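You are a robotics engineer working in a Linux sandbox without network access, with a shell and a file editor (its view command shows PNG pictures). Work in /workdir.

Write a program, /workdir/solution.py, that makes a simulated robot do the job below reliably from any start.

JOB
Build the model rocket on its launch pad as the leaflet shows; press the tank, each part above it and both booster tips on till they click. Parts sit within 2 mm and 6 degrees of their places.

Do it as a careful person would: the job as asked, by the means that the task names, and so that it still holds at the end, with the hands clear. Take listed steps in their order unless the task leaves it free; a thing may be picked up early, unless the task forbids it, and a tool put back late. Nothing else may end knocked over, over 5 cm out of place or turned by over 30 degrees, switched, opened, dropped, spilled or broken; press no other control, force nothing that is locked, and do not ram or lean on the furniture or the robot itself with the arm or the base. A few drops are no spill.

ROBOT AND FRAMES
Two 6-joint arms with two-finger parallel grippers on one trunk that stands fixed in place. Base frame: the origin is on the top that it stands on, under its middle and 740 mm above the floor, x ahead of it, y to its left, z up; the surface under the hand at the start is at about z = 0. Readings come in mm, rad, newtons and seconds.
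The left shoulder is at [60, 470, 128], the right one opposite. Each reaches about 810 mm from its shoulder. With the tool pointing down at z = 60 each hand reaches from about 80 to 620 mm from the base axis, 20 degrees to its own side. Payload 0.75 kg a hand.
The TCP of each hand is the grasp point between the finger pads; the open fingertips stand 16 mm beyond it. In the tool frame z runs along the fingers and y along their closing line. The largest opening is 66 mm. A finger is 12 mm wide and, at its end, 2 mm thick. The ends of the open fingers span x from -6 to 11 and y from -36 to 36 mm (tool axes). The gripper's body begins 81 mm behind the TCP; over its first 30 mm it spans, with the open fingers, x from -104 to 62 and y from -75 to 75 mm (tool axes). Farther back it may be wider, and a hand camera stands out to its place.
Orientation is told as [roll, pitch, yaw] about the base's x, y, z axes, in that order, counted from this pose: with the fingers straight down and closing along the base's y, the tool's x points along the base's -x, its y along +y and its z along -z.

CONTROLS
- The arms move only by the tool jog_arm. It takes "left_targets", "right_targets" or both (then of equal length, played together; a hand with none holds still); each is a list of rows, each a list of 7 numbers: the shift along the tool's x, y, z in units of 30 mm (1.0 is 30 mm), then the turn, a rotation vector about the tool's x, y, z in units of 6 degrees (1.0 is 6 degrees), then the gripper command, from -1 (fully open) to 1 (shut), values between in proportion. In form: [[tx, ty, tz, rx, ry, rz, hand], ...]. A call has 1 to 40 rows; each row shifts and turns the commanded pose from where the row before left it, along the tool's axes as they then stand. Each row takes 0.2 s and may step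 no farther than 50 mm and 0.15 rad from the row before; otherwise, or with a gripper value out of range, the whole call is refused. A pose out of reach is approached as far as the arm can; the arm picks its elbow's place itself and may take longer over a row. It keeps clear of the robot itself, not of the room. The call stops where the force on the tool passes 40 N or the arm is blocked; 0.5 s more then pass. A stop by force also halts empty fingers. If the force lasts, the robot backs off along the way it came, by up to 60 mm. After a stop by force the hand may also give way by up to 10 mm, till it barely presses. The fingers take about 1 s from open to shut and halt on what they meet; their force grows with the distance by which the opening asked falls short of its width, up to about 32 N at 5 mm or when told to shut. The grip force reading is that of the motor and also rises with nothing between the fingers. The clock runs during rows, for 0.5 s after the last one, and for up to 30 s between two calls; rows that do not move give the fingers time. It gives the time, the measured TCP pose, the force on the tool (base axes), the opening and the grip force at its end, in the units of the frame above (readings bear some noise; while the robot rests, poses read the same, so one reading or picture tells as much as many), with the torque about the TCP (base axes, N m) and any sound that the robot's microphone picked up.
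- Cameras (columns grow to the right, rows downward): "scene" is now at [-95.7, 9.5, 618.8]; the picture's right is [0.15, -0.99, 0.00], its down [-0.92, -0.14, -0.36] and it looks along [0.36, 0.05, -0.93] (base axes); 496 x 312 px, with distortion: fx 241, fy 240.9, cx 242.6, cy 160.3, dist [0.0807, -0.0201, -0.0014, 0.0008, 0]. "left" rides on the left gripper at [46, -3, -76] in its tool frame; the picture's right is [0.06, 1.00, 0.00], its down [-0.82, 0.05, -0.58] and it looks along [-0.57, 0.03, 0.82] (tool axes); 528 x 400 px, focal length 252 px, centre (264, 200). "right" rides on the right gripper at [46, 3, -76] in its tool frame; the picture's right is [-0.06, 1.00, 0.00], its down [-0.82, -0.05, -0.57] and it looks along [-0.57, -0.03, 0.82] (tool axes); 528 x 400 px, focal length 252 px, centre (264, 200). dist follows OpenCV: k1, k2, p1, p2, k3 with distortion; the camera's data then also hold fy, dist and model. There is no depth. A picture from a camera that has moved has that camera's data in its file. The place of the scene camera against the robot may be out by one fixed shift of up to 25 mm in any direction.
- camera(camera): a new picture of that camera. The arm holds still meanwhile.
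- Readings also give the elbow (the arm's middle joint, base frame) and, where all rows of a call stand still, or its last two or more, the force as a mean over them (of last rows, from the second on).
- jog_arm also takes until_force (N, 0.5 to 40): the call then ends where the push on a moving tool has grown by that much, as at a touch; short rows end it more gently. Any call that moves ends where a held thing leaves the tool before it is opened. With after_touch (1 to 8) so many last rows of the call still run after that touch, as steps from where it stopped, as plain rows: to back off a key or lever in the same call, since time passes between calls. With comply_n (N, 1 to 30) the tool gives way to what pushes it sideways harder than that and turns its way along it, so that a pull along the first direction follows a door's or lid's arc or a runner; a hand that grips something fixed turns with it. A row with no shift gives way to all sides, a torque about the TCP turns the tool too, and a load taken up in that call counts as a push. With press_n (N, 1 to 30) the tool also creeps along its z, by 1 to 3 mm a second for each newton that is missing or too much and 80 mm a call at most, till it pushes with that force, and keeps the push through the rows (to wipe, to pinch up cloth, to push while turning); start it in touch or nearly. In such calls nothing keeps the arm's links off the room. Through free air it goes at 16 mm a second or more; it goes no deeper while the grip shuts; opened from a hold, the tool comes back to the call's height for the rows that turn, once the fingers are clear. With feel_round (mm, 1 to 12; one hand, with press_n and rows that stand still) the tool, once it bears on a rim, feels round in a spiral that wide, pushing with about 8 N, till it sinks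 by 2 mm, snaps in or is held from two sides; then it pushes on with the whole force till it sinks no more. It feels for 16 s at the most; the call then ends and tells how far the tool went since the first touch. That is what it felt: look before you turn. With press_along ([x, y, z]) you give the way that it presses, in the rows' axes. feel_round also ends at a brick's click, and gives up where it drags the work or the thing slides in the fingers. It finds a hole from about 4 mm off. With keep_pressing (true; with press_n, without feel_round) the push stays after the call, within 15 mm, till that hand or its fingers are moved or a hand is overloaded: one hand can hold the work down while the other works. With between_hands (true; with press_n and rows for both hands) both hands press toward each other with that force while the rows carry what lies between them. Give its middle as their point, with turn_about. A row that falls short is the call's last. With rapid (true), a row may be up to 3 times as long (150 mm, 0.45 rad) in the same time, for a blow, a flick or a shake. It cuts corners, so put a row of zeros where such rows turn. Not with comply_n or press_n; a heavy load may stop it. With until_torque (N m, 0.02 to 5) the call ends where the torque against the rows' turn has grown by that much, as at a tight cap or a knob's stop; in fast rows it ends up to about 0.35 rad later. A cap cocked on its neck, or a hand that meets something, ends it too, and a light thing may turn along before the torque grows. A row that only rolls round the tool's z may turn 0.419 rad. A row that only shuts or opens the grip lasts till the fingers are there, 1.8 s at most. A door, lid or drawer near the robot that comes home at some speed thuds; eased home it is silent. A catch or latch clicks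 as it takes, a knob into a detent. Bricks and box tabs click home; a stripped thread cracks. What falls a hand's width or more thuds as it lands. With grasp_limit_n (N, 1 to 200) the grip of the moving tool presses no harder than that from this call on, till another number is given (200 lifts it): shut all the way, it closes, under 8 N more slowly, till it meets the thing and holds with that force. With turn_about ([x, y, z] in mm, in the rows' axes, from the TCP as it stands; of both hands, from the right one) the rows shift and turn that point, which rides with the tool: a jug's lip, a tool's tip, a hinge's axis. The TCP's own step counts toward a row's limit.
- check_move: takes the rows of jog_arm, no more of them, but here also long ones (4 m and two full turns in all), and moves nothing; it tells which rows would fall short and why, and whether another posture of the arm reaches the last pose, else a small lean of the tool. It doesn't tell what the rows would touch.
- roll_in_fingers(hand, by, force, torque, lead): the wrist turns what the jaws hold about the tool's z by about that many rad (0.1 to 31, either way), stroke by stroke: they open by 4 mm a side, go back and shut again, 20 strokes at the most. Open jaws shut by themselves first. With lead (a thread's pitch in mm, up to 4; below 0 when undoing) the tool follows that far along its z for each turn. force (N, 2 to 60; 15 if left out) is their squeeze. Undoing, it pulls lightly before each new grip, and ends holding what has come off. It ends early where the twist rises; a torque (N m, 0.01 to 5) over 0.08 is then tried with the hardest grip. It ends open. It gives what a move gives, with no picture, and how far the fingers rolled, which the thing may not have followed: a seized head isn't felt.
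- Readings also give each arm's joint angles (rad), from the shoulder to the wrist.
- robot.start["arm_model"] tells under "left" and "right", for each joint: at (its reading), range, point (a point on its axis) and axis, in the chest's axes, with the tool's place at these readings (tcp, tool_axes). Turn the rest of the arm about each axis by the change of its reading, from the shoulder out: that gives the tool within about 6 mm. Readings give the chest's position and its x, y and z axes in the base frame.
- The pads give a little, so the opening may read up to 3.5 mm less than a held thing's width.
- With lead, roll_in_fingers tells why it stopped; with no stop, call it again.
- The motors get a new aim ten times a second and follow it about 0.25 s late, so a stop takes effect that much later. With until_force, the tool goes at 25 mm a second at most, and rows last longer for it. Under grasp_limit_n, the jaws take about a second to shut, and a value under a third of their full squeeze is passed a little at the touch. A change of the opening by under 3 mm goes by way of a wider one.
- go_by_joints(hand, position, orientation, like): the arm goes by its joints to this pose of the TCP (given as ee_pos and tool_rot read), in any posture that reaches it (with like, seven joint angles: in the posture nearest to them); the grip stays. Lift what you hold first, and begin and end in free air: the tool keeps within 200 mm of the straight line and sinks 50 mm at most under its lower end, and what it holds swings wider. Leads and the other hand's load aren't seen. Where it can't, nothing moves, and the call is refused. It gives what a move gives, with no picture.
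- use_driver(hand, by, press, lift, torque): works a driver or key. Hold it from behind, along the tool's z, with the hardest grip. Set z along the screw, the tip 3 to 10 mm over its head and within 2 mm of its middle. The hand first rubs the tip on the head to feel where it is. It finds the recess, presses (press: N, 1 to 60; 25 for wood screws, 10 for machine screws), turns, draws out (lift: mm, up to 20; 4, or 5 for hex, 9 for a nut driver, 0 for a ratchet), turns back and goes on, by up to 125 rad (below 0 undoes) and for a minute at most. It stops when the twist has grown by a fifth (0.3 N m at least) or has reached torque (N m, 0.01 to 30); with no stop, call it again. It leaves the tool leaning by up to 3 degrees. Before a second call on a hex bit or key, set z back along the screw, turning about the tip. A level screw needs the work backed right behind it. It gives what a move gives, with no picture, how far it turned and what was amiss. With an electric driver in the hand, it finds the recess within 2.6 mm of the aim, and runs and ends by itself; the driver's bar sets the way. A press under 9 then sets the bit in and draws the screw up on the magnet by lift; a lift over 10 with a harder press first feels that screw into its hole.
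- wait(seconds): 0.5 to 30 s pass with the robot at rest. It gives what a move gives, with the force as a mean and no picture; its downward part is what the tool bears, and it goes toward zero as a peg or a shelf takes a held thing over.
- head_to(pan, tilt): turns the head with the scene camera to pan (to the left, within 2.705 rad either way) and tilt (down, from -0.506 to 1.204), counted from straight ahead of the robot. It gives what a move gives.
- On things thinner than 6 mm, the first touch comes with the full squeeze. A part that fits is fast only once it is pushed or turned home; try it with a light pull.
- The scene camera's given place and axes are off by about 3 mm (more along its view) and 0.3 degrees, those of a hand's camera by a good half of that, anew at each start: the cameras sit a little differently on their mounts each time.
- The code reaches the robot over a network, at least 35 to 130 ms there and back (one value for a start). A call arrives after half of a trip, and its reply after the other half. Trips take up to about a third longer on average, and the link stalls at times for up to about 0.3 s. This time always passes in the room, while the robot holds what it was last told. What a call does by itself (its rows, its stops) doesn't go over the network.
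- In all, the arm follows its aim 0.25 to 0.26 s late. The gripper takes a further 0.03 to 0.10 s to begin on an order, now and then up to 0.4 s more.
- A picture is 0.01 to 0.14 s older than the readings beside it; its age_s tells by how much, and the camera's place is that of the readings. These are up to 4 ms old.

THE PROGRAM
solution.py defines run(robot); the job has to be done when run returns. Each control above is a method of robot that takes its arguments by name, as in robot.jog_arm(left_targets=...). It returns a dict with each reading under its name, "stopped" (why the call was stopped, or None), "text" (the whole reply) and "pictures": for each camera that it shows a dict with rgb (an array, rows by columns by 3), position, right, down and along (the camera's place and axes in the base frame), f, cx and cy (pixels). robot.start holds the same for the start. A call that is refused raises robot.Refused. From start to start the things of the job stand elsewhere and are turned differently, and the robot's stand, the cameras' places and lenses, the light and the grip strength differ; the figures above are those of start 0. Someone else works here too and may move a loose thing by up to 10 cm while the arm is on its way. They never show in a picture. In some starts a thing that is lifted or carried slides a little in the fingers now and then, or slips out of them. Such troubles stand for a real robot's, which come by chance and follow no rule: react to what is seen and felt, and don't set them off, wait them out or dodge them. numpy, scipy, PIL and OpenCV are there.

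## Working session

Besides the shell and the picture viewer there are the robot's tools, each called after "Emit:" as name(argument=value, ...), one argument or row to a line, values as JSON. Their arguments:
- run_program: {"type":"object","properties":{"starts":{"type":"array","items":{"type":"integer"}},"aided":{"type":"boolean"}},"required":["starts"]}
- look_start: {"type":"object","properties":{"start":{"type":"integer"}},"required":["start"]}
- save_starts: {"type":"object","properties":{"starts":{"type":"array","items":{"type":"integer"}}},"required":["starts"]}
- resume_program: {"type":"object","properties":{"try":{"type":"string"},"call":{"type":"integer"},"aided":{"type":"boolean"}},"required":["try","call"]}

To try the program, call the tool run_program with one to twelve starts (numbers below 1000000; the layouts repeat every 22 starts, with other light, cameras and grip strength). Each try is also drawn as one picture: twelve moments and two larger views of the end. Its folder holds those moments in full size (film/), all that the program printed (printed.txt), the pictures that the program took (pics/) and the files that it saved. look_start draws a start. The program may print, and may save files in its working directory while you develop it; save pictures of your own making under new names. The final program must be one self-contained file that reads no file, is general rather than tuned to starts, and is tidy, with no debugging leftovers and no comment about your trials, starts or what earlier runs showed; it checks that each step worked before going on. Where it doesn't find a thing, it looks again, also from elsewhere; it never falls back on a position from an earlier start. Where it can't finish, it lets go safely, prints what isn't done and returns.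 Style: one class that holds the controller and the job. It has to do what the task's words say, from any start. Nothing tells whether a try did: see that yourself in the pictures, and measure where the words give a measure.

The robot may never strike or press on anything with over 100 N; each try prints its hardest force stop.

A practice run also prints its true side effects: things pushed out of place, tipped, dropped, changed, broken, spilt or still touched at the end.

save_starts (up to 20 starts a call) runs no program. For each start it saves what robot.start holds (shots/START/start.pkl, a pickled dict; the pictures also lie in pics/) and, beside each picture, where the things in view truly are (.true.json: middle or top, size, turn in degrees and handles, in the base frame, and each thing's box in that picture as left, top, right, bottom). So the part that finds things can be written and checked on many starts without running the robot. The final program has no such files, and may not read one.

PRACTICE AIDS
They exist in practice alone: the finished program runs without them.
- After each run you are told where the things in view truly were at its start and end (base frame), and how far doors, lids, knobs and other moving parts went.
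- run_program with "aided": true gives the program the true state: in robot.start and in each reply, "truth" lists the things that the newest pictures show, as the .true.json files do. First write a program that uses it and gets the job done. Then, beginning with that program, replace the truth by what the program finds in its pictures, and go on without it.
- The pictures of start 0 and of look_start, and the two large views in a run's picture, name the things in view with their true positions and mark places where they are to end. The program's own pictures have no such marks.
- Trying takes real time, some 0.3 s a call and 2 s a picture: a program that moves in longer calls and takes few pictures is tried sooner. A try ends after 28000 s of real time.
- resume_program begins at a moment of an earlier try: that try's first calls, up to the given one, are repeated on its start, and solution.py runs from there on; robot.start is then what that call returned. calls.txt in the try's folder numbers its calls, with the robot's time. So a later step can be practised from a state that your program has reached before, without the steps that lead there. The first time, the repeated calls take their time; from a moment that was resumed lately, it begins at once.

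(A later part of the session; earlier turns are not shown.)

```bash
cd /workdir; cat src/g_class4.py
```

```text
    # ------------------------------------------------------------------- picking and letting go

    def confirm(self, arm, thing, tolerance):
        """Looks that a thing is still about where it was last seen."""
        before, axis = middle_of(thing), thing.frame[:3, 2]
        found = self.locate(arm, self.hand_view(arm), thing, 30)
        if not found or length(middle_of(thing) - before) > tolerance or length(thing.frame[:3, 2] - axis) > 0.3:
            arm.mishaps.append(arm.joints)
            raise RuntimeError(f"the {thing.kind} is not where it was")

    def pick(self, rough):
        """Finds the part of a plan and grips it; gives the plan as it then stands."""
        arm, thing = rough.arm, rough.thing
        self.find(arm, thing, heading(thing.frame @ rough.grasp))
        plan = self.plan_for(thing, rough.seat, [arm])
        if plan.cost > rough.cost + 4:
            raise RuntimeError(f"the {thing.kind} stands otherwise than was planned for")

        def grasp(rise):
            return shift(UP * rise) @ thing.frame @ plan.grasp @ shift((0, -arm.off_centre, 0))

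        rise = top_of(thing) - apply(thing.frame, thing.part.hold)[2] + 20
        opening = self.table_station(thing.part, thing.frame).opening
        self.set_opening(arm, opening)
        self.travel(arm, grasp(rise))
        self.confirm(arm, thing, 16)
        self.settle(arm, grasp(rise - 6), 2.5)
        self.settle(arm, grasp(0), 1.5)
        self.confirm(arm, thing, 8)
        if length(self.miss(arm, grasp(0))) > 2:
            self.settle(arm, grasp(0), 1.2)
        self.set_opening(arm, 0)
        thing.holder, thing.seat = None, plan.seat
        if not -5 < self.width(arm) - thing.part.width < 2 or self.width(arm) < 2:
            self.set_opening(arm, opening)
            arm.mishaps.append(arm.joints)
            raise RuntimeError(f"the fingers did not get the {thing.kind}")
        grip = inverse(self.tool(arm)) @ thing.frame
        arm.grip = arm.first_grip = shift((0, arm.off_centre - apply(grip, thing.part.hold)[1], 0)) @ grip
        arm.held, thing.tumbled = thing, is_fallen(thing.frame)
        return plan

    def clings(self, arm, thing, tool):
        """Raises the opened hand a little from this frame, and looks whether the part comes along."""
        self.settle(arm, shift(UP * 11) @ tool, 1.5)
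        view = self.hand_view(arm)
        self.aim_view(arm, view, thing)
        del view.blockers[1:]
        left, risen = (best_fit(view, thing.shape, shift(UP * rise) @ thing.frame, variances(4, 4, 1, 0.02, 0.02, 0.03))
                       for rise in (0, 11))
        return risen.score > max(left.score + 0.1, 0.5) and risen.frame[2, 3] > thing.frame[2, 3] + 6

    def release(self, arm, fast=False):
        """Opens the fingers and draws the hand up, making sure not to lift the rocket by a part that is fast."""
        thing, tool, arm.held = arm.held, self.tool(arm), None
        self.place_roughly(thing, thing.frame, 3, 0.05)
        self.set_opening(arm, thing.part.width + LEEWAY)
        for _ in range(3 if fast else 0):
            if not self.clings(arm, thing, tool):
                break
            self.settle(arm, tool, 1.5)
            self.set_opening(arm, 0)
            self.set_opening(arm, thing.part.width + LEEWAY)
        self.lift(arm, top_of(thing) + 25 - apply(self.tool(arm), thing.part.pinch)[2])
        self.set_opening(arm, FULL_OPENING)

    def set_down(self, arm):
        """Puts the held part on the table, standing if the grip allows."""
        self.check_grip(arm, self.hand_view(arm))
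        thing, target = arm.held, self.free_spot(arm)
        self.travel(arm, shift(UP * 30) @ target)
        self.settle(arm, shift(UP * 1.5) @ target, 2)
        self.press(arm, 8)
        self.press(arm, 0)
        self.release(arm)
        if not is_fallen(thing.frame):
            self.place_roughly(thing, upright(*thing.frame[:2, 3], 0, yaw_between(np.eye(4), thing.frame)), 4, 0.05)

    def give_up_grip(self, arm, reason):
        """Ends an attempt that needs a new grip on the part."""
        if self.holds_something(arm):
            self.set_down(arm)
        raise RuntimeError(reason)

    # ------------------------------------------------------------------------------- mounting

    def base_of(self, thing, seat):
        bases = [each for each in self.mounted if each.kind == thing.part.base]
        return min(bases, key=lambda each: length(each.seat[:3, 3] - seat[:3, 3]), default=None)

    def tool_over(self, arm, seat, height):
        """The tool frame that holds the part that high above its seat, allowing for the base's play."""
        base = self.base_of(arm.held, seat)
        play = base.frame @ inverse(base.seat) if base else np.eye(4)
        return self.rocket.frame @ shift(UP * height) @ play @ seat @ inverse(arm.grip)

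    def height_over(self, arm, seat):
        return self.miss(arm, self.tool_over(arm, seat, 0), arm.grip[:3, 3])[2]

    def look_down(self, arm, seat, radius=0):
        """Measures the held part and the rocket in one picture; tells whether the rocket shows."""
        view, base = self.hand_view(arm), self.base_of(arm.held, seat)
        if not (self.holds_something(arm) and self.check_grip(arm, view)):
            self.give_up_grip(arm, f"the {arm.held.kind} is not in the fingers as it was")
        found = self.locate(arm, view, self.rocket, radius)
        if found and base:
            self.refit(arm, view, base)
        return found

    def approach(self, plan):
        """Carries the held part to above its seat; gives the seat, turned as suits the arm."""
        arm, thing = plan.arm, plan.thing
        above = max(thing.part.entry + 22, self.rocket.shape.height + 12 - plan.seat[2, 3])
        for rise, choice in ((0, 0), (0, 0), (70, -1), (70, 0), (0, 0)):
            cost, frame = self.best_turn(arm, self.seat_station(thing.part, plan.seat), inverse(arm.grip))
            if plan.regrip or cost > plan.cost + REGRIP_COST:
                self.give_up_grip(arm, f"the {thing.kind} needs another grip to reach its seat")
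            seat = inverse(self.rocket.frame) @ frame
            expected = self.tool_over(arm, seat, above)
            offsets = (0,) if thing.kind == "fin" else (65, -65)
            sides = [shift(UP * rise) @ expected @ shift((-8, y, 0)) for y in offsets]
            sides.sort(key=lambda tool: self.reach_cost(arm, tool, 0)
                       + max(15 - self.clearance(arm, joints_for(arm, tool)[0], thing.part.width), 0))
            self.travel(arm, sides[choice])
            if self.look_down(arm, seat, 130):
                change = twist_between(expected, self.tool_over(arm, seat, above))
                if length(change[:3]) < 12 and length(change[3:]) < 0.15:
                    self.glide(arm, self.tool_over(arm, seat, above))
                    return seat
        arm.mishaps.append(joints_for(arm, self.tool_over(arm, seat, 0))[0])
        self.rocket.lost = True
        raise RuntimeError("the launch pad is not to be seen")

    def enter(self, arm, seat, aside):
        """Lowers the held part in small, corrected steps to just inside the mouth of its seat."""
        foot, height = arm.grip[:3, 3], arm.held.part.entry + 3.5

        def aim(level):
            return shift(aside) @ self.tool_over(arm, seat, level)

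        self.settle(arm, aim(height), 0.8, foot)
        self.loosen(self.rocket, (1, 1, 0, 0, 0, 0.02))
        while height > arm.held.part.entry - 3:
            height -= 2 if length(self.miss(arm, aim(0), foot)[:2]) < 0.9 else 1
            self.glide(arm, aim(height))
            self.trim(arm, aim(self.height_over(arm, seat)))

    def clicked(self):
        return "snap" in self.heard

    def click_home(self, arm, seat, wary):
        """Presses ever harder till the part clicks, if wary only while it gives way; tells whether it did."""
        for force in (6, 10, 14, 18, 23, 28, 33):
            last = self.clicked()
            if not self.press(arm, force) or last:
                break
            depth = arm.held.part.entry - self.height_over(arm, seat)
            if wary and force > 6 and depth < force / 9 and not self.clicked():
                break
        self.press(arm, 0)
        return self.clicked()

    def press_on(self, arm, seat):
        """Presses the held part on; tells whether it went down its peg.

        One that is down without a click is gripped anew and pressed again, but never drawn off,
        as that would take its base along.
        """
        part = arm.held.part
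        if self.click_home(arm, seat, wary=True):
            return True
        if not self.check_grip(arm, self.hand_view(arm)) or self.height_over(arm, seat) > part.entry - 4:
            return False
        for _ in range(2):
            height = max(self.height_over(arm, seat), -2)
            self.set_opening(arm, part.width + LEEWAY)
            arm.grip = arm.first_grip = shift((PINCH - apply(arm.grip, part.hold)) * (1, 0, 1)) @ arm.grip
            self.settle(arm, self.tool_over(arm, seat, height), 1.2)
            self.set_opening(arm, 0)
            if self.click_home(arm, seat, wary=False):
                break
            self.check_grip(arm, self.hand_view(arm))
        return True

    def slide_home(self, arm, seat):
        """Slides a loose-fitting part down its seat; tells whether it got to the bottom."""
        entry = arm.held.part.entry
        for force in (6, 10):
            if self.height_over(arm, seat) > entry - 2.5:
                self.press(arm, force)
        arm.goal, arm.push = arm.joints, 0
        for needed, level in ((entry - 1.5, entry - 10), (entry - 6, 2)):
            height = self.height_over(arm, seat)
            if height > needed:
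                return False
            self.glide(arm, shift(UP * (level - height)) @ self.tool(arm), step=8)
        self.press(arm, 8)
        self.press(arm, 0)
        return self.height_over(arm, seat) < 3 + entry / 5

    def insert(self, arm, seat):
        """Puts the held part on its seat, trying a little to each side where it doesn't go in."""
        part = arm.held.part
        for aside in ASIDES:
            self.settle(arm, self.tool_over(arm, seat, part.entry + 8), 1.5, arm.grip[:3, 3])
            before = self.rocket.frame
            if not self.look_down(arm, seat) or length(twist_between(before, self.rocket.frame)[:3]) > 6:
                arm.mishaps.append(arm.joints)
                raise RuntimeError("the launch pad is not where it was")
            self.heard = ""
            self.enter(arm, seat, aside)
            if self.press_on(arm, seat) if part.clicks else self.slide_home(arm, seat):
                return
            self.lift(arm, part.entry + 8 - self.height_over(arm, seat))
        arm.mishaps.append(arm.joints)
        self.give_up_grip(arm, f"the {arm.held.kind} does not go on")

    def inspect(self, arm, thing, seat):
        """Looks that a part which gave no click has stayed on its seat."""
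        self.place_on(thing, self.rocket, seat)
        self.loosen(thing, (0, 0, 2, 0.02, 0.02, 0))
        view = self.hand_view(arm)
        self.locate(arm, view, self.rocket)
        if not self.locate(arm, view, thing):
            self.find(arm, thing, heading(self.tool(arm)))
        miss = twist_between(self.rocket.frame @ seat, thing.frame)
        if length(miss[:2]) > 3.5 or miss[2] > (5 if thing.part.clicks else 3) or length(miss[3:5]) > 6 * DEG:
            raise RuntimeError(f"the {thing.kind} does not sit right")
        if thing.part.clicks:
            print(f"No click was heard from the {thing.kind}, but it was pressed hard and sits on its seat.")

    def place(self, plan):
        arm, thing = plan.arm, plan.thing
        seat = self.approach(plan)
        self.insert(arm, seat)
        clicked = thing.part.clicks and self.clicked()
        if clicked:
            thing.frame = self.tool_over(arm, seat, 0) @ arm.grip
        try:
            self.release(arm, fast=thing.part.clicks)
        finally:
            if clicked:
                self.record(plan)
        if not clicked:
            self.inspect(arm, thing, seat)
            self.record(plan)

    def record(self, plan):
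        """Makes a part one with the rocket."""
        self.things = [each for each in self.things if each is not plan.thing]
        self.mounted.append(Record(kind=plan.thing.kind, seat=plan.seat, frame=plan.seat))
        members = [(SHAPES[each.kind], each.frame) for each in self.mounted]
        self.rocket.shape = joined([(SHAPES["pad"], np.eye(4))] + members)

    # --------------------------------------------------------------------------------- the job

    def fetch(self, kind):
        """Plans for the next part of a kind and picks it up; a doubtful place is looked at first."""
        plan = self.plan(kind)
        if plan.cost > 2 * REGRIP_COST:
            place = middle_of(plan.thing)
            arm = min(self.arms, key=lambda arm: length(place - arm.shoulder))
            self.find(arm, plan.thing, np.arctan2(*(place - arm.shoulder)[1::-1]))
            self.park(arm)
            plan = self.plan(kind)
        while plan.cost < np.inf and not plan.arm.calibrated:
            self.calibrate(plan.arm)
            plan = self.plan(kind)
        if plan.cost == np.inf:
            raise RuntimeError(f"the {kind} is out of reach")
        return self.pick(plan)

    def mount(self, kind):
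        """Puts the next part of a kind on the rocket, starting over after each setback."""
        done, plan = len(self.mounted), None
        for _ in range(ATTEMPTS):
            try:
                self.survey()
                if not any(arm.held for arm in self.arms):
                    plan = self.fetch(kind)
                    self.lift(plan.arm, 25)
                self.place(plan)
            except self.setbacks as setback:
                print(f"Setback: {setback}.")
            if len(self.mounted) > done:
                return True
        return False

    def withdraw(self, arm):
        """Puts down what the hand still holds and parks it."""
        for _ in range(3):
            try:
                if self.holds_something(arm):
                    self.set_down(arm)
                return self.park(arm)
            except self.setbacks as setback:
                print(f"Setback: {setback}.")

    def build(self):
        """Mounts the parts in the leaflet's order, as far as that goes, and clears the hands away."""
        for arm in self.arms:
            self.get_in_step(arm)
        self.call("head_to", pan=0.0, tilt=1.2)
        missing = [kind for kind, part in PARTS.items() for _ in part.seats]
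        while missing and self.mount(missing[0]):
            del missing[0]
        for arm in self.arms:
            self.withdraw(arm)
        print(f"Not done: {', '.join(missing)}." if missing else "The rocket is built.")


def run(robot):
    cv2.setNumThreads(1)
    RocketBuilder(robot).build()
```

```bash
cd /workdir; cat src/f_tables.py src/g_class1.py
```

```text
# --------------------------------------------------------------------------------- clearance

PINCH = np.array([5.0, 0.0, 8.0])        # where the pads hold a part, in the tool frame
LEEWAY = 14                              # how much wider than a part the fingers open to let it go
BODY_BALLS = np.array([(0, 54, -93, 24), (0, -54, -93, 24), (0, 25, -96, 28), (0, -25, -96, 28), (46, 8, -82, 18),
                       (46, -8, -82, 18), (-50, 0, -109, 16), (-88, 0, -114, 20), (0, 0, -110, 42),
                       (0, 0, -141, 37), (0, 0, -170, 35), (0, 0, -200, 35)], float)
FOREARM_RADIUS = 35


def hand_balls(opening):
    """The gripper as balls (x, y, z, radius) in the tool frame."""
    points = []
    for side in (1, -1):
        end, middle, *root = finger_corners(opening, side)
        points += [*np.linspace(end + 1.5 * UP, middle, 8), *np.linspace(*root, 3)]
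    points = np.array(points)
    points = np.vstack([*points, *(points[:, :2] + points[:, 2:]) / 2])
    return np.vstack([np.c_[points, np.zeros(len(points))], BODY_BALLS])


def table_distance(balls):
    """The least height of some balls; bare points, as the fingertips, may go down to the table."""
    return (balls[:, 2] - balls[:, 3] + 8 * (balls[:, 3] == 0)).min()


def placed(frame, balls):
    return np.c_[apply(frame, balls[:, :3]), balls[:, 3]]


def beyond(*excesses):
    """The distance of points from a solid, given how far they lie outside each of its bounds."""
    return np.linalg.norm(np.maximum(excesses, 0), axis=0) + np.minimum(np.max(excesses, 0), 0)


def robot_distance(balls, shoulders):
    """The least distance of some balls from the camera's mast and head and the bases of the arms."""
    x, y, z, radii = balls.T
    distances = [np.hypot(0.93 * (x - 13 + 0.35 * np.maximum(z - 70, 0)), y) - 20,
                 beyond(np.hypot(x, y) - 55, z - 56), np.linalg.norm([x + 120, y, z - 631], axis=0) - 74]
    for shoulder in shoulders:
        ahead, aside = x - shoulder[0], y - shoulder[1]
        for radius, top in ((114, 89), (59, 136), (45, 175)):
            distances.append(beyond(np.hypot(ahead, aside) - radius, z - top))
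        distances.append(beyond(np.abs(ahead + 123) - 72, np.abs(aside) - 66, z - 98))
    return (np.min(distances, 0) - radii).min()


def shape_distance(shape, frame, balls):
    """The least distance between a shape and some balls; far ones count as 50 mm."""
    local = apply(inverse(frame), balls[:, :3])
    near = np.linalg.norm(local - shape.middle, axis=1) - balls[:, 3] < shape.radius + 50
    if not near.any():
        return 50.0
    return min(((local[near] @ solid[:, :3].T + solid[:, 3]).max(1) - balls[near, 3]).min() for solid in shape.solids)


# ----------------------------------------------------------------------------------- the job

def describe(width, hold, turns, symmetry, base, seats, entry, clicks):
    """How a part is gripped and where it goes.

    width: across the fingers; hold: the point to pinch; turns: the hand's turns about the part
    (degrees) with their costs; symmetry: in how many turns it looks the same; base: what it goes
    on; seats: its frames on the pad; entry: how far above its seat it first meets the base;
    clicks: whether it is pressed on.
    """
    return Record(width=width, hold=hold, turns=turns, symmetry=symmetry, base=base, seats=seats, entry=entry,
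                  clicks=clicks, leans=dict.fromkeys((0, 10, -10, 20, -20, 30, -30, 40, 50, 60), 0), pinch=PINCH,
                  landings=[0])


def describe_fallen(kind, tilts, steady, hinge=(1, 0, 0), **changes):
    """How a part that has fallen over may lie, and how it is then gripped to stand it up.

    tilts: its rests, as turns about the hinge; steady: from what tilt it drops back onto its
    foot (degrees). Failing that, it is first laid down in a handier way.
    """
    part = Record(**vars(PARTS[kind]) | dict(turns={0: 0}, symmetry=1 if kind == "fin" else ROUND) | changes)
    part.kind, part.leans, part.landings = kind, {}, [*range(0, steady + 1, 5), 90]
    part.rests = [resting(SHAPES[kind], rot(np.multiply(hinge, tilt * DEG))) for tilt in tilts]
    for lean, side in product((*range(35, 65, 5), *range(70, 141, 10)), (1, -1)):
        rest = landing(part, SHAPES[kind], inverse(grasp_frame(part, min(part.turns), side * (lean + 1))))
        part.leans[side * lean] = max(lean - 40, 0) / 8 + 4 * is_fallen(rest)
    return part


def grasp_frame(part, turn, lean):
    """The tool in the part's frame; a positive lean brings the camera's side down."""
    turned = rot(UP * turn * DEG) @ rot((0, -lean * DEG, 0)) @ TOOL_DOWN
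    return pose(turned, part.hold) @ shift(-np.array(part.pinch))


def is_fallen(frame):
    return frame[2, 2] < 0.5


def resting(shape, turn):
    """The frame of a shape that is turned like this and set on the table, its middle over the origin."""
    return pose(turn, (*-turn[:2] @ shape.middle, -(shape.corners @ turn[2]).min()))


def landing(part, shape, grip):
    """How a held part is to meet the table: as near to upright as leaves room for the hand."""
    hinge = -grip[1, :3] * np.sign(grip[0, 2])
    for tilt in part.landings:
        rest = resting(shape, rot(hinge * tilt * DEG))
        tool = rest @ inverse(grip)
        if tool[2, 2] < -0.55 and table_distance(placed(tool, hand_balls(part.width + LEEWAY))) > 6:
            break
    return rest


ROUND = 24
PARTS = {
    "tail": describe(52, (0, 0, 38), {0: 0, 90: 0, 20: 1, 70: 1, 110: 1, 160: 1}, 2, "pad", [upright(z=16)], 19, False),
    "fin": describe(5, (24, 0, 30), {0: 0, 180: 3}, 1, "tail",
                    [upright(yaw=yaw * DEG) @ shift((16.95, 0, 22)) for yaw in (45, 135, 225, 315)], 54, False),
    "tank": describe(52, (0, 0, 34), {90: 0, 60: 2, 120: 2, 30: 4, 150: 4}, 2, "tail", [upright(z=76)], 11.8, True),
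    "booster": describe(27, (0, 0, 79), {0: 0}, ROUND, "tank", [upright(x, 0, 29.8) for x in (RING, -RING)], 70, False),
    "tip": describe(27, (0, 0, 11), {0: 0}, ROUND, "booster", [upright(x, 0, 117.8) for x in (RING, -RING)], 8.3, True),
    "adapter": describe(52, (0, 0, 11.5), {0: 0}, ROUND, "tank", [upright(z=134)], 9, True),
    "upper stage": describe(38, (0, 0, 20), {0: 0}, ROUND, "adapter", [upright(z=156)], 9, True),
    "nose": describe(38, (0, 0, 12.5), {0: 0}, ROUND, "upper stage", [upright(z=196)], 9, True),
}
PARTS["fin"].leans |= {-10: 2, -20: 1.5, -30: 1.5}       # these hide the foot of its bar from the camera
FALLEN = [
    describe_fallen("tail", (90, 180), 20),
    describe_fallen("fin", (90, -90), 0, width=50, hold=(25, 0, 12), pinch=(5.5, 0, 14.5), turns={90: 0, 270: 0}),
    describe_fallen("fin", (-90,), 10, (0, 1, 0), hold=(26, 0, 24), turns={0: 0, 180: 0}),
    describe_fallen("fin", (137,), 40, (0, 1, 0), width=10, hold=(3, 0, 24), turns={0: 0, 180: 0}),
    describe_fallen("tank", (90, 180), 20, hold=(0, 0, 40)),
    describe_fallen("booster", (87,), 0),
    describe_fallen("tip", (104,), 25),
    describe_fallen("adapter", (120, 137, 180), 45, hold=(0, 0, 7)),
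    describe_fallen("upper stage", (90, 180), 20),
    describe_fallen("nose", (102,), 20),
]
ROUND_KINDS = [kind for kind, each in PARTS.items() if each.symmetry == ROUND]
SCENE_SLOTS = slice(36, 39)              # the filter holds 18 errors of each arm, then this camera's shift
TABLE_AREA = (-130, 520, -480, 480)
SCENE_ORDER = ("leaflet", "pad", "tank", "rack", "tail", "stand", "booster", "booster",
               "upper stage", "nose", "adapter", "tip", "tip")
SCENE_TURNS = {"leaflet": range(-48, 49, 4), "tank": range(0, 180, 12), "stand": range(0, 180, 12),
               "rack": range(0, 360, 8), "fin": range(0, 360, 15)}
SWEEP = [(x, y) for y in (0, 180, -180, 340, -340) for x in (290, 90)]
FREE_SPOTS = [upright(x, y) for x in range(90, 391, 50) for y in range(-270, 271, 45)]
ASIDES = [np.zeros(3)] * 2 + [rot(UP * turn * DEG) @ (1.8, 0, 0) for turn in (0, 180, 90, 270)]
CARRYING_HEIGHT = 110                    # clears the tallest loose part, wherever it has been put
REGRIP_COST = 8
ATTEMPTS = 20


def all_rests(thing):
    return [resting(thing.shape, np.eye(3))] + [rest for way in FALLEN if way.kind == thing.kind for rest in way.rests]


def handling(thing):
    """The description of a part that suits the way in which it rests."""
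    if not is_fallen(thing.frame):
        return PARTS[thing.kind]
    return max((way for way in FALLEN if way.kind == thing.kind),
               key=lambda way: max(rest[2, :3] @ thing.frame[2, :3] for rest in way.rests))


def turned_frames(count):
    return [upright(yaw=2 * np.pi * index / count) for index in range(count)]


def slack(thing, frame):
    """How far a part that has fallen may be from this rest, as a covariance about its origin."""
    lever = carried_to(-frame[:3, :3] @ thing.shape.middle)
    roll = np.r_[0, 0, 0, frame[:3, 2]] * {"tail": 0.5, "tank": 0.15}.get(thing.kind, 0)
    return (lever @ variances(0, 0, 2.5, 0.06, 0.06, 0.05) @ lever.T + np.outer(roll, roll)) * is_fallen(frame)


def middle_of(thing):
    return apply(thing.frame, thing.shape.middle)


def top_of(thing):
    return apply(thing.frame, thing.shape.corners)[:, 2].max()


def heading(tool):
    return np.arctan2(-tool[0, 1], tool[1, 1])


class RocketBuilder:
    """Drives the two arms, keeps track of the things on the table, and builds the rocket."""

    def __init__(self, robot):
        self.robot = robot
        self.setbacks = (RuntimeError, ValueError, cv2.error, robot.Refused)
        self.readings = dict(robot.start)
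        self.heard = ""
        self.arms = [self.new_arm(hand, 18 * index) for index, hand in enumerate(("left", "right"))]
        offsets = np.array([0.9, 1.0, 1.0, 2.0, 2.0, 1.5]) * DEG
        flex = np.array([0.01, 1.5, 2.0, 8.0, 8.0, 0.01]) * DEG
        mount = np.array([1.5, 1.5, 1.5, 0.4 * DEG, 0.4 * DEG, 0.4 * DEG])
        self.covariance = variances(*offsets, *flex, *mount, *offsets, *flex, *mount, 14, 14, 14)
        self.scene, self.scene_shift = None, np.zeros(3)
        self.things, self.mounted = [], []
        added = {kind: self.add_thing(kind) for kind in SCENE_ORDER}
        for place in RACK_PLACES:
            self.add_thing("fin", added["rack"], place)
        self.rocket = added["pad"]

    def new_arm(self, hand, slot):
        model, chest = self.readings["arm_model"][hand], np.array(self.readings["chest position"])
        _, shoulder, elbow, _, wrist, _ = np.array(model["point"])[JOINTS] + chest
        tool = read_frame(self.readings, hand)
        arm = Record(hand=hand, slots=slice(slot, slot + 18), shoulder=shoulder,
                     lengths=[length(elbow - shoulder), length(wrist - elbow), length(model["tcp"] + chest - wrist)],
                     limits=(np.array(model["range"])[JOINTS] + (0.05, -0.05)).T, errors=np.zeros(18),
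                     camera=inverse(tool) @ camera_frame(self.readings["pictures"][hand]), off_centre=0.0,
                     direction=np.zeros(6), bias=np.zeros(6), push=0, command=tool, opening=FULL_OPENING,
                     held=None, grip=None, first_grip=None, parked=False, calibrated=False, mishaps=[])
        arm.joints = arm.goal = backward(arm, tool)[0]
        return arm

    # ------------------------------------------------------------------------ moving the arms

    def call(self, control, **arguments):
        """Runs a control of the robot and takes in its readings."""
        reply = getattr(self.robot, control)(**arguments)
        self.readings.update(reply)
        self.heard += reply["text"]
        for arm in self.arms:
            joints = backward(arm, read_frame(self.readings, arm.hand))[0]
            drift = np.r_[np.zeros(12), np.full(3, 0.5), np.full(3, 0.002)] ** 2 * length(joints - arm.joints)
            self.covariance[arm.slots, arm.slots] += np.diag(drift)
            arm.joints = joints
            if self.holds_something(arm):
                arm.held.frame = self.tool(arm) @ arm.grip
        return reply

    def tool(self, arm):
        return true_tool(arm, arm.joints)[0]

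    def width(self, arm):
        return self.readings[f"{arm.hand}_grip_width"]

    def holds_something(self, arm):
        return arm.held is not None and self.width(arm) > 0.4 * arm.held.part.width

    def send(self, arm, frames):
        """Commands these tool frames in turn; tells whether the arm got through them all."""
        steps = [arm.command]
        for frame in frames:
            start, twist = steps[-1], twist_between(steps[-1], frame)
            pieces = int(max(length(twist[:3]) / 48, length(twist[3:]) / 0.145)) + 1
            steps += [nudge(start, twist * (piece + 1) / pieces) for piece in range(pieces)]
        rows, arm.command = jog_rows(steps, arm.opening), steps[-1]
        for first in range(0, len(rows), 40):
            reply = self.call("jog_arm", **{f"{arm.hand}_targets": rows[first:first + 40]})
            if reply["stopped"] or "out of reach" in reply["text"]:
                self.get_in_step(arm)
                return False
        return True

    def get_in_step(self, arm):
        """Gives the robot an absolute aim; its aim is unknown at the start and wherever it fell short."""
        arm.bias, arm.direction, arm.push, arm.goal = np.zeros(6), np.zeros(6), 0, arm.joints
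        arm.command = forward(arm, motor_aim(arm, arm.joints, arm.direction))[0]
        try:
            self.call("go_by_joints", hand=arm.hand, position=arm.command[:3, 3].tolist(),
                      orientation=Rotation.from_matrix(arm.command[:3, :3] @ TOOL_DOWN).as_euler("xyz").tolist(),
                      like=list(self.readings[f"{arm.hand}_joint angles"]))
        except self.robot.Refused:
            arm.command = read_frame(self.readings, arm.hand)

    def follow(self, arm, legs, step=35):
        """Moves along legs (lists of joint readings), easing into and out of each."""
        frames = []
        for leg in legs:
            leg = np.vstack([arm.goal, np.clip(leg, *arm.limits)])
            tools = [forward(arm, joints)[0] for joints in leg]
            twists = [twist_between(a, b) for a, b in zip(tools, tools[1:])]
            effort = np.cumsum([0] + [max(length(t[:3]) / step, length(t[3:]) / 0.125, 1e-6) for t in twists])
            speeds = np.ones(int(effort[-1]) + 2)
            speeds[0], speeds[-2:] = 0.6, (0.7, 0.3)
            for progress in np.cumsum(speeds) / speeds.sum() * effort[-1]:
                joints = np.array([np.interp(progress, effort, column) for column in leg.T])
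                arm.direction = np.clip(arm.direction + (joints - arm.goal) / 0.0015, -1, 1)
                arm.goal = joints
                frames.append(forward(arm, motor_aim(arm, joints, arm.direction))[0])
        arm.parked = False
        if not self.send(arm, frames):
            arm.mishaps.append(legs[-1][-1])
            raise RuntimeError(f"the {arm.hand} arm stopped short")
        arm.goal = arm.joints

    def trim(self, arm, target):
        """Learns how far the joints fell short of a frame, so that the next move makes up for it."""
        short = joints_for(arm, target)[0] - arm.joints
        arm.bias = np.clip(arm.bias + 0.6 * np.abs(arm.direction) * short, -LARGEST_BIAS, LARGEST_BIAS)
        arm.direction[short * arm.direction < -0.003] = 0

    def line(self, arm, start, end):
        """Joint readings along a straight move of the tool."""
        twist = twist_between(start, end)
        count = int(max(length(twist[:3]) / 20, length(twist[3:]) / 0.15)) + 1
        return [joints_for(arm, nudge(start, twist * (index + 1) / count))[0] for index in range(count)]

    def glide(self, arm, target, step=20):
        self.follow(arm, [self.line(arm, self.tool(arm), target)], step)

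    def lift(self, arm, height):
        self.glide(arm, shift(UP * height) @ self.tool(arm))
        self.get_in_step(arm)

    def miss(self, arm, target, point=PINCH):
        return apply(self.tool(arm), point) - apply(target, point)

    def settle(self, arm, target, tolerance, point=PINCH):
        """Glides to a frame and corrects till a point of the tool is that close sideways."""
        for _ in range(5):
            self.glide(arm, target, step=15)
            self.trim(arm, target)
            miss = self.miss(arm, target, point)
            if length(miss[:2]) < tolerance and abs(miss[2]) < tolerance + 1:
                break

    def press(self, arm, force):
        """Presses the held part straight down; no force leaves it at rest where it has got to."""
        if not (force and arm.push):
            arm.goal = arm.joints
        arm.push, arm.direction = force, np.zeros(6)
        aim = forward(arm, motor_aim(arm, arm.goal, arm.direction))[0]
        return self.send(arm, [nudge(arm.command, twist_between(arm.command, aim) / 2), aim])

    def set_opening(self, arm, opening):
        arm.opening = min(opening, FULL_OPENING)
        if not any(self.send(arm, [arm.command] * 2) for _ in range(3)):
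            raise RuntimeError(f"the {arm.hand} fingers were stopped")

    # ------------------------------------------------------------------------- keeping clear

    def clearance(self, arm, joints, opening, load=np.zeros((0, 3))):
        """The least distance from the arm and its load (points in the tool frame) to the room.

        Nearness to the robot itself counts half, as the arm stops short of that by itself.
        """
        tool, places, _ = forward(arm, joints + arm.errors[:6])
        hand = placed(tool, np.vstack([hand_balls(opening), np.pad(load, ((0, 0), (0, 1)))]))
        forearm = np.c_[np.linspace(places[2], places[4], 10), np.full(10, FOREARM_RADIUS)]
        own = min(robot_distance(hand, [each.shoulder for each in self.arms]), robot_distance(forearm, []))
        return min(table_distance(hand), np.interp(own, (-90, 10, 22), (-43, 7, 22)),
                   *(shape_distance(thing.shape, thing.frame, np.vstack([hand, forearm]))
                     for thing in self.things if thing is not arm.held))

    def within_limits(self, arm, joints):
        return (joints > arm.limits[0]).all() and (joints < arm.limits[1]).all() and joints[4] > SAFE_WRIST_BEND

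    def passable(self, arm, legs):
        """Asks the robot whether the arm gets along these legs without meeting the robot itself."""
        path = np.clip(np.vstack(legs), *arm.limits)[::-1]
        frames = [forward(arm, motor_aim(arm, joints, 0))[0] for joints in path[::len(path) // 40 + 1]]
        rows = jog_rows([arm.command] + frames[::-1], arm.opening)
        return "fall short" not in self.robot.check_move(**{f"{arm.hand}_targets": rows})["text"]

    def route(self, arm, target):
        """The way up, across and down to a frame, as low as keeps the arm and its load clear."""
        load = apply(arm.grip, arm.held.shape.corners[::2]) if arm.held else PINCH[None]
        start, routes = self.tool(arm), []
        high = max(start[2, 3], target[2, 3])
        if length(start[:2, 3] - target[:2, 3]) > 100:
            high = max(high, CARRYING_HEIGHT - (load @ start[2, :3]).min())
        for level in (high, high + 40, high + 90, max(high, 150) + 140):
            ends = [shift(UP * (level - frame[2, 3])) @ frame for frame in (start, target)]
            first, last = (np.clip(joints_for(arm, frame)[0], *arm.limits) for frame in ends)
            drawn_in = np.r_[(first[0] + last[0]) / 2, -0.35, 1.75, 0, 1.7, (first[5] + last[5]) / 2]
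            for corners in ([first, last], [first, drawn_in, last])[:2 if level > high else 1]:
                across = np.vstack([np.linspace(a, b, int(np.abs(b - a).dot((20, 15, 15, 3, 8, 3))) + 2)[1:]
                                    for a, b in zip(corners, corners[1:])])
                rise, fall = self.line(arm, start, ends[0]), self.line(arm, ends[1], target)
                gaps = [self.clearance(arm, joints, arm.opening, load) for joints in (rise[-1], *across)]
                detour = level - high + 60 * (len(corners) - 2)
                legs = [rise, across, fall][int(level < start[2, 3] + 1):2 + int(level > target[2, 3] + 1)]
                free = self.passable(arm, legs)
                routes.append(Record(legs=legs, free=free, merit=min(*gaps, 22) - detour / 40 - 18 * (not free)))
            if max(route.merit for route in routes) >= 22 - (level + 40 - high) / 40:
                break
        return max(routes, key=lambda route: route.merit)

    def travel(self, arm, target):
        self.follow(arm, self.route(arm, target).legs)

    def back_off(self, arm):
        """Takes a step to the side with most room, for a hand that is too near to the robot to rise."""
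        tool = self.tool(arm)
        legs = [self.line(arm, tool, shift(apply(turned, (25, 0, 5))) @ tool) for turned in turned_frames(8)]
        merits = [self.clearance(arm, leg[-1], arm.opening) + 40 * self.passable(arm, [leg]) for leg in legs]
        self.follow(arm, [legs[np.argmax(merits)]])

    def park(self, arm):
        """Takes the hand out of the way and out of the scene camera's view of the table."""
        if not arm.parked:
            place = pose(TOOL_DOWN, (arm.shoulder[0] + 230, arm.shoulder[1], 240))
            route = self.route(arm, place)
            if not route.free and not self.passable(arm, route.legs[:1]):
                self.back_off(arm)
                route = self.route(arm, place)
            self.follow(arm, route.legs)
            arm.parked = True
        if arm.held and not self.holds_something(arm):
            thing, arm.held = arm.held, None
            thing.frame, thing.lost, thing.tumbled = upright(*thing.frame[:2, 3]), True, True
        if not arm.held and arm.opening < FULL_OPENING:
            self.set_opening(arm, FULL_OPENING)
```

```bash
cd /workdir; cat src/g_class2.py src/g_class3.py
```

```text
    # ------------------------------------------------------------------ keeping track of things

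    def add_thing(self, kind, holder=None, place=None):
        """A thing that is yet to be found; a fin has the rack as its holder, and its place there."""
        size = len(self.covariance)
        self.covariance = np.pad(self.covariance, (0, 6))
        self.things.append(Record(kind=kind, shape=SHAPES[kind], part=PARTS.get(kind), slots=slice(size, size + 6),
                                  frame=shift((-1000, 0, 0)), holder=holder, place=place, lost=holder is None,
                                  seen=False, tumbled=False, seat=None, not_at=[]))
        return self.things[-1]

    def looks(self, thing):
        """The shape by which a thing is found."""
        members = [(each.shape, each.place) for each in self.things if each.holder is thing]
        if members:
            return joined([(thing.shape, np.eye(4))] + members)
        return LEAFLET_FOOT if thing.kind == "leaflet" else thing.shape

    def others(self, thing):
        return [each for each in self.things if each is not thing and each.holder is not thing and not each.lost]

    def place_roughly(self, thing, frame, spread, turn, anchor=slice(0, 0), lever=np.zeros((6, 0))):
        """Forgets a thing's place but for this frame, whose error may follow that of an anchor."""
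        thing.frame, thing.lost = frame, False
        self.covariance[thing.slots] = lever @ self.covariance[anchor]
        self.covariance[:, thing.slots] = self.covariance[thing.slots].T.copy()
        self.covariance[thing.slots, thing.slots] = lever @ self.covariance[anchor, anchor] @ lever.T
        self.covariance[thing.slots, thing.slots] += slack(thing, frame)
        self.loosen(thing, (spread, spread, 2.5 if thing.kind == "booster" else 0.4, 0.004, 0.004, turn))
        for each in self.things:
            if each.holder is thing:
                self.place_on(each, thing, each.place)

    def place_on(self, thing, base, place):
        lever = carried_to(base.frame[:3, :3] @ place[:3, 3])
        self.place_roughly(thing, base.frame @ place, 1.5, 0.02, base.slots, lever)

    def loosen(self, thing, spreads):
        self.covariance[thing.slots, thing.slots] += variances(*spreads)

    def relative_jacobian(self, arm, thing):
        """How the filter's errors move a thing as the arm's camera sees it."""
        tool, jacobian = true_tool(arm, arm.joints)
        result = np.zeros((6, len(self.covariance)))
        result[:, arm.slots] = -carried_to(thing.frame[:3, 3] - tool[:3, 3]) @ jacobian
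        result[:, thing.slots] = np.eye(6)
        return result

    def relative_covariance(self, arm, thing):
        jacobian = self.relative_jacobian(arm, thing)
        return jacobian @ self.covariance @ jacobian.T + variances(0.8, 0.8, 0.8, 0.007, 0.007, 0.01)

    def absorb(self, arm, thing, fit):
        """Updates the arms' errors and the things' places with an edge fit."""
        jacobian = self.relative_jacobian(arm, thing)
        lever = carried_to(fit.frame[:3, 3] - apply(fit.frame, thing.shape.middle))
        floor = lever @ variances(0.35, 0.35, 0.5, 0.008, 0.008, 0.008) @ lever.T
        soften = np.linalg.inv(np.eye(6) + fit.information @ floor)
        information = soften @ fit.information
        pull = information @ twist_between(thing.frame, fit.frame) + soften @ fit.pull
        cross = self.covariance @ jacobian.T
        gain = cross @ np.linalg.inv(np.eye(6) + information @ jacobian @ cross)
        change = gain @ pull
        self.covariance -= gain @ information @ cross.T
        self.covariance = (self.covariance + self.covariance.T) / 2
        self.scene_shift = self.scene_shift + change[SCENE_SLOTS]
        for each in self.arms:
            each.errors = each.errors + change[each.slots]
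        for each in self.things:
            each.frame = nudge(each.frame, change[each.slots])
        thing.seen, thing.lost, thing.not_at = True, False, []

    # ------------------------------------------------------------------------- the hand cameras

    def hand_view(self, arm):
        picture = self.call("camera", camera=arm.hand)["pictures"][arm.hand]
        return make_view(picture, self.tool(arm) @ arm.camera)

    def aim_view(self, arm, view, target):
        """Places the view by the newest estimates and lists what may hide the target in it."""
        tool = self.tool(arm)
        view.frame = tool @ arm.camera
        if arm.held:
            arm.held.frame = tool @ arm.grip
        view.blockers = [(fingers_shape(self.width(arm)), tool, 2.0)]
        view.blockers += [(thing.shape, thing.frame, 1.0) for thing in self.others(target)
                          if length(thing.frame[:2, 3] - target.frame[:2, 3]) < 150]

    def locate(self, arm, view, thing, radius=0):
        """Finds a thing in the view, where it was or within a radius; tells whether that worked."""
        self.aim_view(arm, view, thing)
        shape, covariance, fits = self.looks(thing), self.relative_covariance(arm, thing), []
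        if covariance[5, 5] < 0.2 ** 2 or thing.kind in ROUND_KINDS:
            fits.append(best_fit(view, shape, thing.frame, covariance))
        if radius and not any(is_good(view, shape, fit, 0.8 if thing.tumbled else 0.65) for fit in fits):
            wide = covariance + variances(4, 4, 0, 0, 0, 0)
            wide[5], wide[:, 5], wide[5, 5] = 0, 0, 0.12 ** 2
            for start in self.guesses(view, thing, radius):
                fits.append(best_fit(view, shape, start, wide + slack(thing, start)))
                if is_good(view, shape, fits[-1], 0.8):
                    break
        fits = [fit for fit in fits if is_good(view, shape, fit, 0.55)]
        if not fits:
            return False
        best = max(fits, key=lambda fit: fit.score - length(fit.frame[:2, 3] - thing.frame[:2, 3]) / 1500
                   - 0.1 * (thing.seen and not thing.tumbled) * abs(yaw_between(thing.frame, fit.frame)))
        twist = twist_between(thing.frame, best.frame)
        if length(twist[3:]) > 0.3 or twist[:2] @ np.linalg.solve(covariance[:2, :2], twist[:2]) > 14:
            moved = twist_between(best.expected, best.frame) * (1, 1, 0, 0, 0, 1)
            self.place_roughly(thing, nudge(best.expected, moved), 40, 0.5)
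        self.absorb(arm, thing, best)
        return True

    def guesses(self, view, thing, radius):
        """Frames near a thing's last place where the colours suit it, in each way that it may rest."""
        shape, others, (x, y, _) = self.looks(thing), self.others(thing), middle_of(thing)
        masks = without(view, [other for other in others
                               if other.kind not in (thing.kind, "rack", "stand") or other.holder and thing.tumbled])
        masks["black"] = np.maximum(masks["black"], 0.75 * masks["grey"])
        area = (x - radius, x + radius, y - radius, y + radius)
        for rest in all_rests(thing) if thing.tumbled else [thing.frame]:
            turns, frames = turned_frames(24 if thing.kind in SCENE_TURNS or is_fallen(rest) else 1), []
            for score, frame in colour_search(view, masks, shape, [turned @ rest for turned in turns], area):
                centre = apply(frame, shape.middle)
                taken = any(other.kind == thing.kind and length(middle_of(other) - centre) < 22 for other in others)
                if score > 0.3 and not taken and length(centre[:2] - (x, y)) < 1.4 * radius:
                    frames.append(frame)
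            if thing.kind in ("pad", "tail") and not is_fallen(rest):
                yaws = sorted(range(-80, 81, 20), key=abs)
                yield from (frame @ upright(yaw=yaw * DEG) for frame in frames[:1] for yaw in yaws)
            else:
                yield from frames[:8 if is_fallen(rest) else 4]

    def overview(self, arm, thing, distance, yaw):
        """Goes to the least awkward frame from which the camera sees a thing from that far."""
        options = []
        for turn in (0, 0.5, -0.5, 1.2, -1.2):
            for lean in (0, 15, 30, 45, -15):
                axes = rot(UP * (yaw + turn)) @ rot((0, -lean * DEG, 0)) @ TOOL_DOWN
                sight = axes @ rot((0, -25 * DEG, 0)) @ UP
                tool = pose(axes, middle_of(thing) - distance * sight - axes @ arm.camera[:3, 3])
                cost = self.reach_cost(arm, tool, 0) + 2 * abs(turn)
                if cost < np.inf:
                    cost += max(20 - self.clearance(arm, joints_for(arm, tool)[0], arm.opening), 0) ** 2 / 15
                options.append((cost, tool))
        for cost, tool in sorted(options, key=lambda option: option[0])[:8]:
            route = cost < 15 and self.route(arm, tool)
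            if route and route.free:
                self.follow(arm, route.legs)
                return True
        return False

    def find(self, arm, thing, yaw):
        """Looks for a thing from near by, then from higher up and from other sides; a fin first in its rack."""
        for again, (distance, turn) in enumerate(((210, 0), (310, 0), (270, 1.3), (270, -1.3))):
            target = thing.holder or thing
            if self.overview(arm, target, distance, yaw + turn):
                view = self.hand_view(arm)
                if self.locate(arm, view, target, 130):
                    if target is thing or self.locate(arm, view, thing):
                        return
                    if again:
                        target, thing.holder = thing, None
                target.tumbled = target.part is not None
        target.lost = True
        target.not_at.append(middle_of(target)[:2])
        raise RuntimeError(f"the {target.kind} is not to be seen")

    def calibrate(self, arm):
        """Looks at the pad from three sides, which shows the errors of the arm's joints."""
        toward = self.rocket.frame[:2, 3] - arm.shoulder[:2]
        self.loosen(self.rocket, (6, 6, 0, 0, 0, 0))
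        for turn in (0.0, -1.3, 1.3):
            self.find(arm, self.rocket, np.arctan2(toward[1], toward[0]) + turn)
        arm.calibrated = True
        self.park(arm)

    def check_grip(self, arm, view):
        """Measures how the held part sits in the fingers; tells whether it shows there."""
        thing, tool = arm.held, self.tool(arm)
        self.aim_view(arm, view, thing)
        del view.blockers[1:]

        def fit_from(swing, *spreads):
            grip = pose(rot((0, swing, 0)), PINCH) @ shift(-PINCH) @ arm.first_grip
            lever = carried_to(tool[:3, :3] @ (grip[:3, 3] - PINCH)) @ np.kron(np.eye(2), tool[:3, :3])
            return best_fit(view, thing.shape, tool @ grip, lever @ variances(*spreads) @ lever.T)

        firm = fit_from(0, 1.2, 1.8, 1.2, 0.012, 0.02, 0.03)
        swings = (0,) if firm.score > 0.6 else (0, 0.3, -0.3, 0.6, -0.6)
        slid = max((fit_from(swing, 4, 1.8, 6, 0.02, 0.15, 0.05) for swing in swings), key=lambda fit: fit.score)
        fit = slid if slid.score > firm.score + 0.05 else firm
        if fit.score < 0.5 or fit.matched < 12:
            return False
        thing.frame, arm.grip = fit.frame, inverse(tool) @ fit.frame
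        arm.off_centre = np.clip(apply(arm.grip, thing.part.hold)[1], -3, 3)
        if fit is slid:
            arm.first_grip = arm.grip
        return True

    def refit(self, arm, view, member):
        """Fits one mounted part by itself, as it has some play on its seat."""
        self.aim_view(arm, view, self.rocket)
        view.blockers += [(SHAPES[each.kind], self.rocket.frame @ each.frame, 0.3)
                          for each in self.mounted if each is not member]
        shape = SHAPES[member.kind]
        fit = best_fit(view, shape, self.rocket.frame @ member.frame, variances(0.8, 0.8, 0.3, 0.003, 0.003, 0.02))
        if is_good(view, shape, fit, 0.55):
            frame = inverse(self.rocket.frame) @ fit.frame
            member.frame = upright(*frame[:2, 3], member.seat[2, 3], yaw_between(np.eye(4), frame))

    # ------------------------------------------------------------------------- the scene camera

    def scene_view(self):
        """A picture of the scene camera, with all but the table masked out."""
        picture = self.call("camera", camera="scene")["pictures"]["scene"]
        view = make_view(picture, shift(self.scene_shift) @ camera_frame(picture))
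        masks = colour_masks(view)
        table = cv2.erode((masks["table"] > 0.5).astype(np.uint8), np.ones((5, 5)))
        on_table = np.zeros(table.shape, np.float32)
        fill_outline(on_table, cv2.findNonZero(table), 1)
        for mask in masks.values():
            mask *= cv2.dilate(on_table, np.ones((5, 5)))
        return view

    def survey(self):
        """Parks the arms, and finds with the scene camera what is lost or has left its place."""
        for arm in self.arms:
            self.park(arm)
        view = self.scene_view()
        changed = changes(view, self.scene or view)
        vacated = changed & (colour_masks(view)["table"] > 0.5)
        for thing in self.things:
            covered = covered_by(view, [thing])
            if thing.lost or not thing.holder and (vacated & covered).sum() > 0.3 * covered.sum():
                self.seek(view, thing, 1 - 0.4 * ~changed if self.scene else 1)
        self.scene = view

    def seek(self, view, thing, weights):
        """Places a thing where the scene camera shows it, or else where a hand is to look next."""
        shape, last = self.looks(thing), middle_of(thing)[:2]
        rest = upright(yaw=yaw_between(np.eye(4), thing.frame))
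        rests = [upright(yaw=turn * DEG) @ rest for turn in SCENE_TURNS.get(thing.kind, (0,))]
        found = colour_search(view, without(view, self.others(thing), weights), shape, rests, TABLE_AREA)
        if thing.lost:
            frames = [frame for score, frame in found[:3 * len(rests)] if score > 0.15]
            frames += [shift((x, y, 0)) @ rest for x, y in ([] if thing.seat is None else [last]) + SWEEP]
            frames = [frame for frame in frames
                      if all(length(apply(frame, shape.middle)[:2] - place) > 50 for place in thing.not_at)]
        else:
            frames = [frame for score, frame in found[:1]
                      if score > 0.4 and 20 < length(apply(frame, shape.middle)[:2] - last) < 140]
        for frame in frames[:1]:
            sight = frame[:3, 3] - view.frame[:3, 3]
            lever = np.zeros((6, 3))
            lever[:2] = np.c_[np.eye(2), -sight[:2] / sight[2]]
            self.place_roughly(thing, frame, 7, 0.08 if thing.kind in ("rack", "tank") else 0.5, SCENE_SLOTS, lever)

    # -------------------------------------------------------------------------------- planning

    def reach_cost(self, arm, tool, rise):
        """The strain of holding the tool here and `rise` above, or infinity if out of reach."""
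        joints, spare = backward(arm, tool)
        above, spare_above = backward(arm, shift(UP * rise) @ tool)
        spare = min(spare, spare_above)
        if spare < 8 or not (self.within_limits(arm, joints) and self.within_limits(arm, above)):
            return np.inf
        slant = np.arccos(np.clip(-tool[2, 2], -1, 1))
        mishaps = sum(np.abs(joints - earlier).max() < 0.22 for earlier in arm.mishaps)
        return (2 * max(1 - spare / 70, 0) ** 2 + 0.08 * joints[5] ** 2 + 3 * max(abs(joints[5]) - 2.7, 0)
                + 2.5 * slant ** 2 + 0.5 * joints[3] ** 2 + 3 * mishaps)

    def sight_cost(self, arm, tool, station):
        """The drawback of having the station's landmark beyond the upper edge of the hand's picture."""
        _, down, along = apply(inverse(shift(UP * station.rise) @ tool @ arm.camera), station.landmark)
        return 80 * max(np.arctan2(-down, along) - 0.67, 0)

    def best_turn(self, arm, station, grasp, bound=np.inf):
        """Of the turns that a station allows, the best to hold a part in: (cost, the part's frame)."""
        frames = [station.frame @ turned for turned in turned_frames(station.turns * (bound > 0))]
        costs = [self.reach_cost(arm, each @ grasp, station.rise) for each in frames]
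        if station.landmark is not None:
            costs = [cost + self.sight_cost(arm, each @ grasp, station) for cost, each in zip(costs, frames)]
        best = (np.inf, None)
        for index in np.argsort(costs):
            if costs[index] >= min(best[0], bound):
                break
            tools = [shift(UP * up) @ frames[index] @ grasp for up in (0, station.rise / 2)]
            gap = min(self.clearance(arm, joints_for(arm, tool)[0], station.opening) for tool in tools)
            cost = costs[index] + max(7 - gap, 0) ** 2 / 8 + 3 * max(2 - gap, 0)
            if cost < best[0]:
                best = (cost, frames[index])
        return best

    def table_station(self, part, frame):
        opening = min(part.width + 20, FULL_OPENING)
        return Record(frame=frame, turns=part.symmetry, rise=40, opening=opening, landmark=None)

    def seat_station(self, part, seat):
        frame, top = self.rocket.frame @ seat, apply(self.rocket.frame, UP * self.rocket.shape.height)
        return Record(frame=frame, turns=part.symmetry, rise=part.entry + 15, opening=part.width + 10, landmark=top)

    def best_grasp(self, part, stations, arms, bound=np.inf):
        """The arm and grasp that serve all stations best; the grasp is told for the first one."""
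        best = Record(cost=np.inf)
        for lean, arm, turn in product(part.leans, arms, part.turns):
            grasp, cost, frames = grasp_frame(part, turn, lean), part.turns[turn] + part.leans[lean], []
            for station in stations:
                strain, frame = self.best_turn(arm, station, grasp, bound - cost)
                cost, frames = cost + strain, frames + [frame]
                if cost >= bound:
                    break
            else:
                best, bound = Record(cost=cost, arm=arm, grasp=inverse(stations[0].frame) @ frames[0] @ grasp), cost
        return best

    def plan_for(self, thing, seat, arms):
        """The best way to take a part to a seat: in one go, or else by way of a new grip."""
        standing, fallen, thing.part = PARTS[thing.kind], is_fallen(thing.frame), handling(thing)
        source, goal = self.table_station(thing.part, thing.frame), self.seat_station(standing, seat)
        plan, regrip = Record(cost=np.inf) if fallen else self.best_grasp(standing, [source, goal], arms), False
        if plan.cost > REGRIP_COST:
            first = self.best_grasp(thing.part, [source], arms)
            first.cost += REGRIP_COST + self.best_grasp(standing, [goal], self.arms).cost
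            if first.cost < plan.cost:
                plan, regrip = first, True
        plan.thing, plan.seat, plan.regrip = thing, seat, regrip
        return plan

    def plan(self, kind):
        """The next part of a kind with its seat, chosen so that the others can follow."""
        things = [thing for thing in self.things if thing.kind == kind]
        seats = [seat for seat in PARTS[kind].seats if not any(np.allclose(seat, each.seat) for each in self.mounted)]
        plans = [[self.plan_for(thing, seat, self.arms) for seat in seats] for thing in things]
        rows, columns = linear_sum_assignment([[min(plan.cost, 1e3) for plan in row] for row in plans])
        return min((plans[row][column] for row, column in zip(rows, columns)),
                   key=lambda plan: (plan.thing.seat is None, plan.cost))

    def free_spot(self, arm):
        """The tool frame that puts the held part on a clear spot, turned to suit the next grip."""
        thing, standing, best = arm.held, PARTS[arm.held.kind], (np.inf, None)
        rest = landing(thing.part, thing.shape, arm.grip)
        wanted = self.best_grasp(standing, [self.seat_station(standing, thing.seat)], self.arms)
        for spot, turned in product(FREE_SPOTS, turned_frames(ROUND)):
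            frame, cost = spot @ turned @ rest, length((spot - self.rocket.frame)[:2, 3]) / 150
            station = Record(frame=frame, turns=1, rise=40, opening=thing.part.width + LEEWAY, landmark=None)
            cost += self.best_turn(arm, station, inverse(arm.grip), best[0] - cost)[0]
            if cost < best[0]:
                balls = np.pad(apply(frame, thing.shape.corners), ((0, 0), (0, 1)))
                room = min(shape_distance(each.shape, each.frame, balls) for each in self.things if each is not thing)
                cost += max(35 - room, 0) ** 2 / 50
            if cost < best[0] and is_fallen(rest):
                cost += self.best_grasp(thing.part, [self.table_station(thing.part, frame)], [arm], best[0] - cost).cost
            elif cost < best[0] and wanted.cost < np.inf:
                station = self.table_station(standing, spot @ turned @ resting(thing.shape, np.eye(3)))
                cost += self.best_turn(wanted.arm, station, wanted.grasp, best[0] - cost)[0]
            if cost < best[0]:
                best = (cost, frame @ inverse(arm.grip))
        if best[1] is None:
            raise RuntimeError(f"there is no place to put the {thing.kind} down")
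        return best[1]
```

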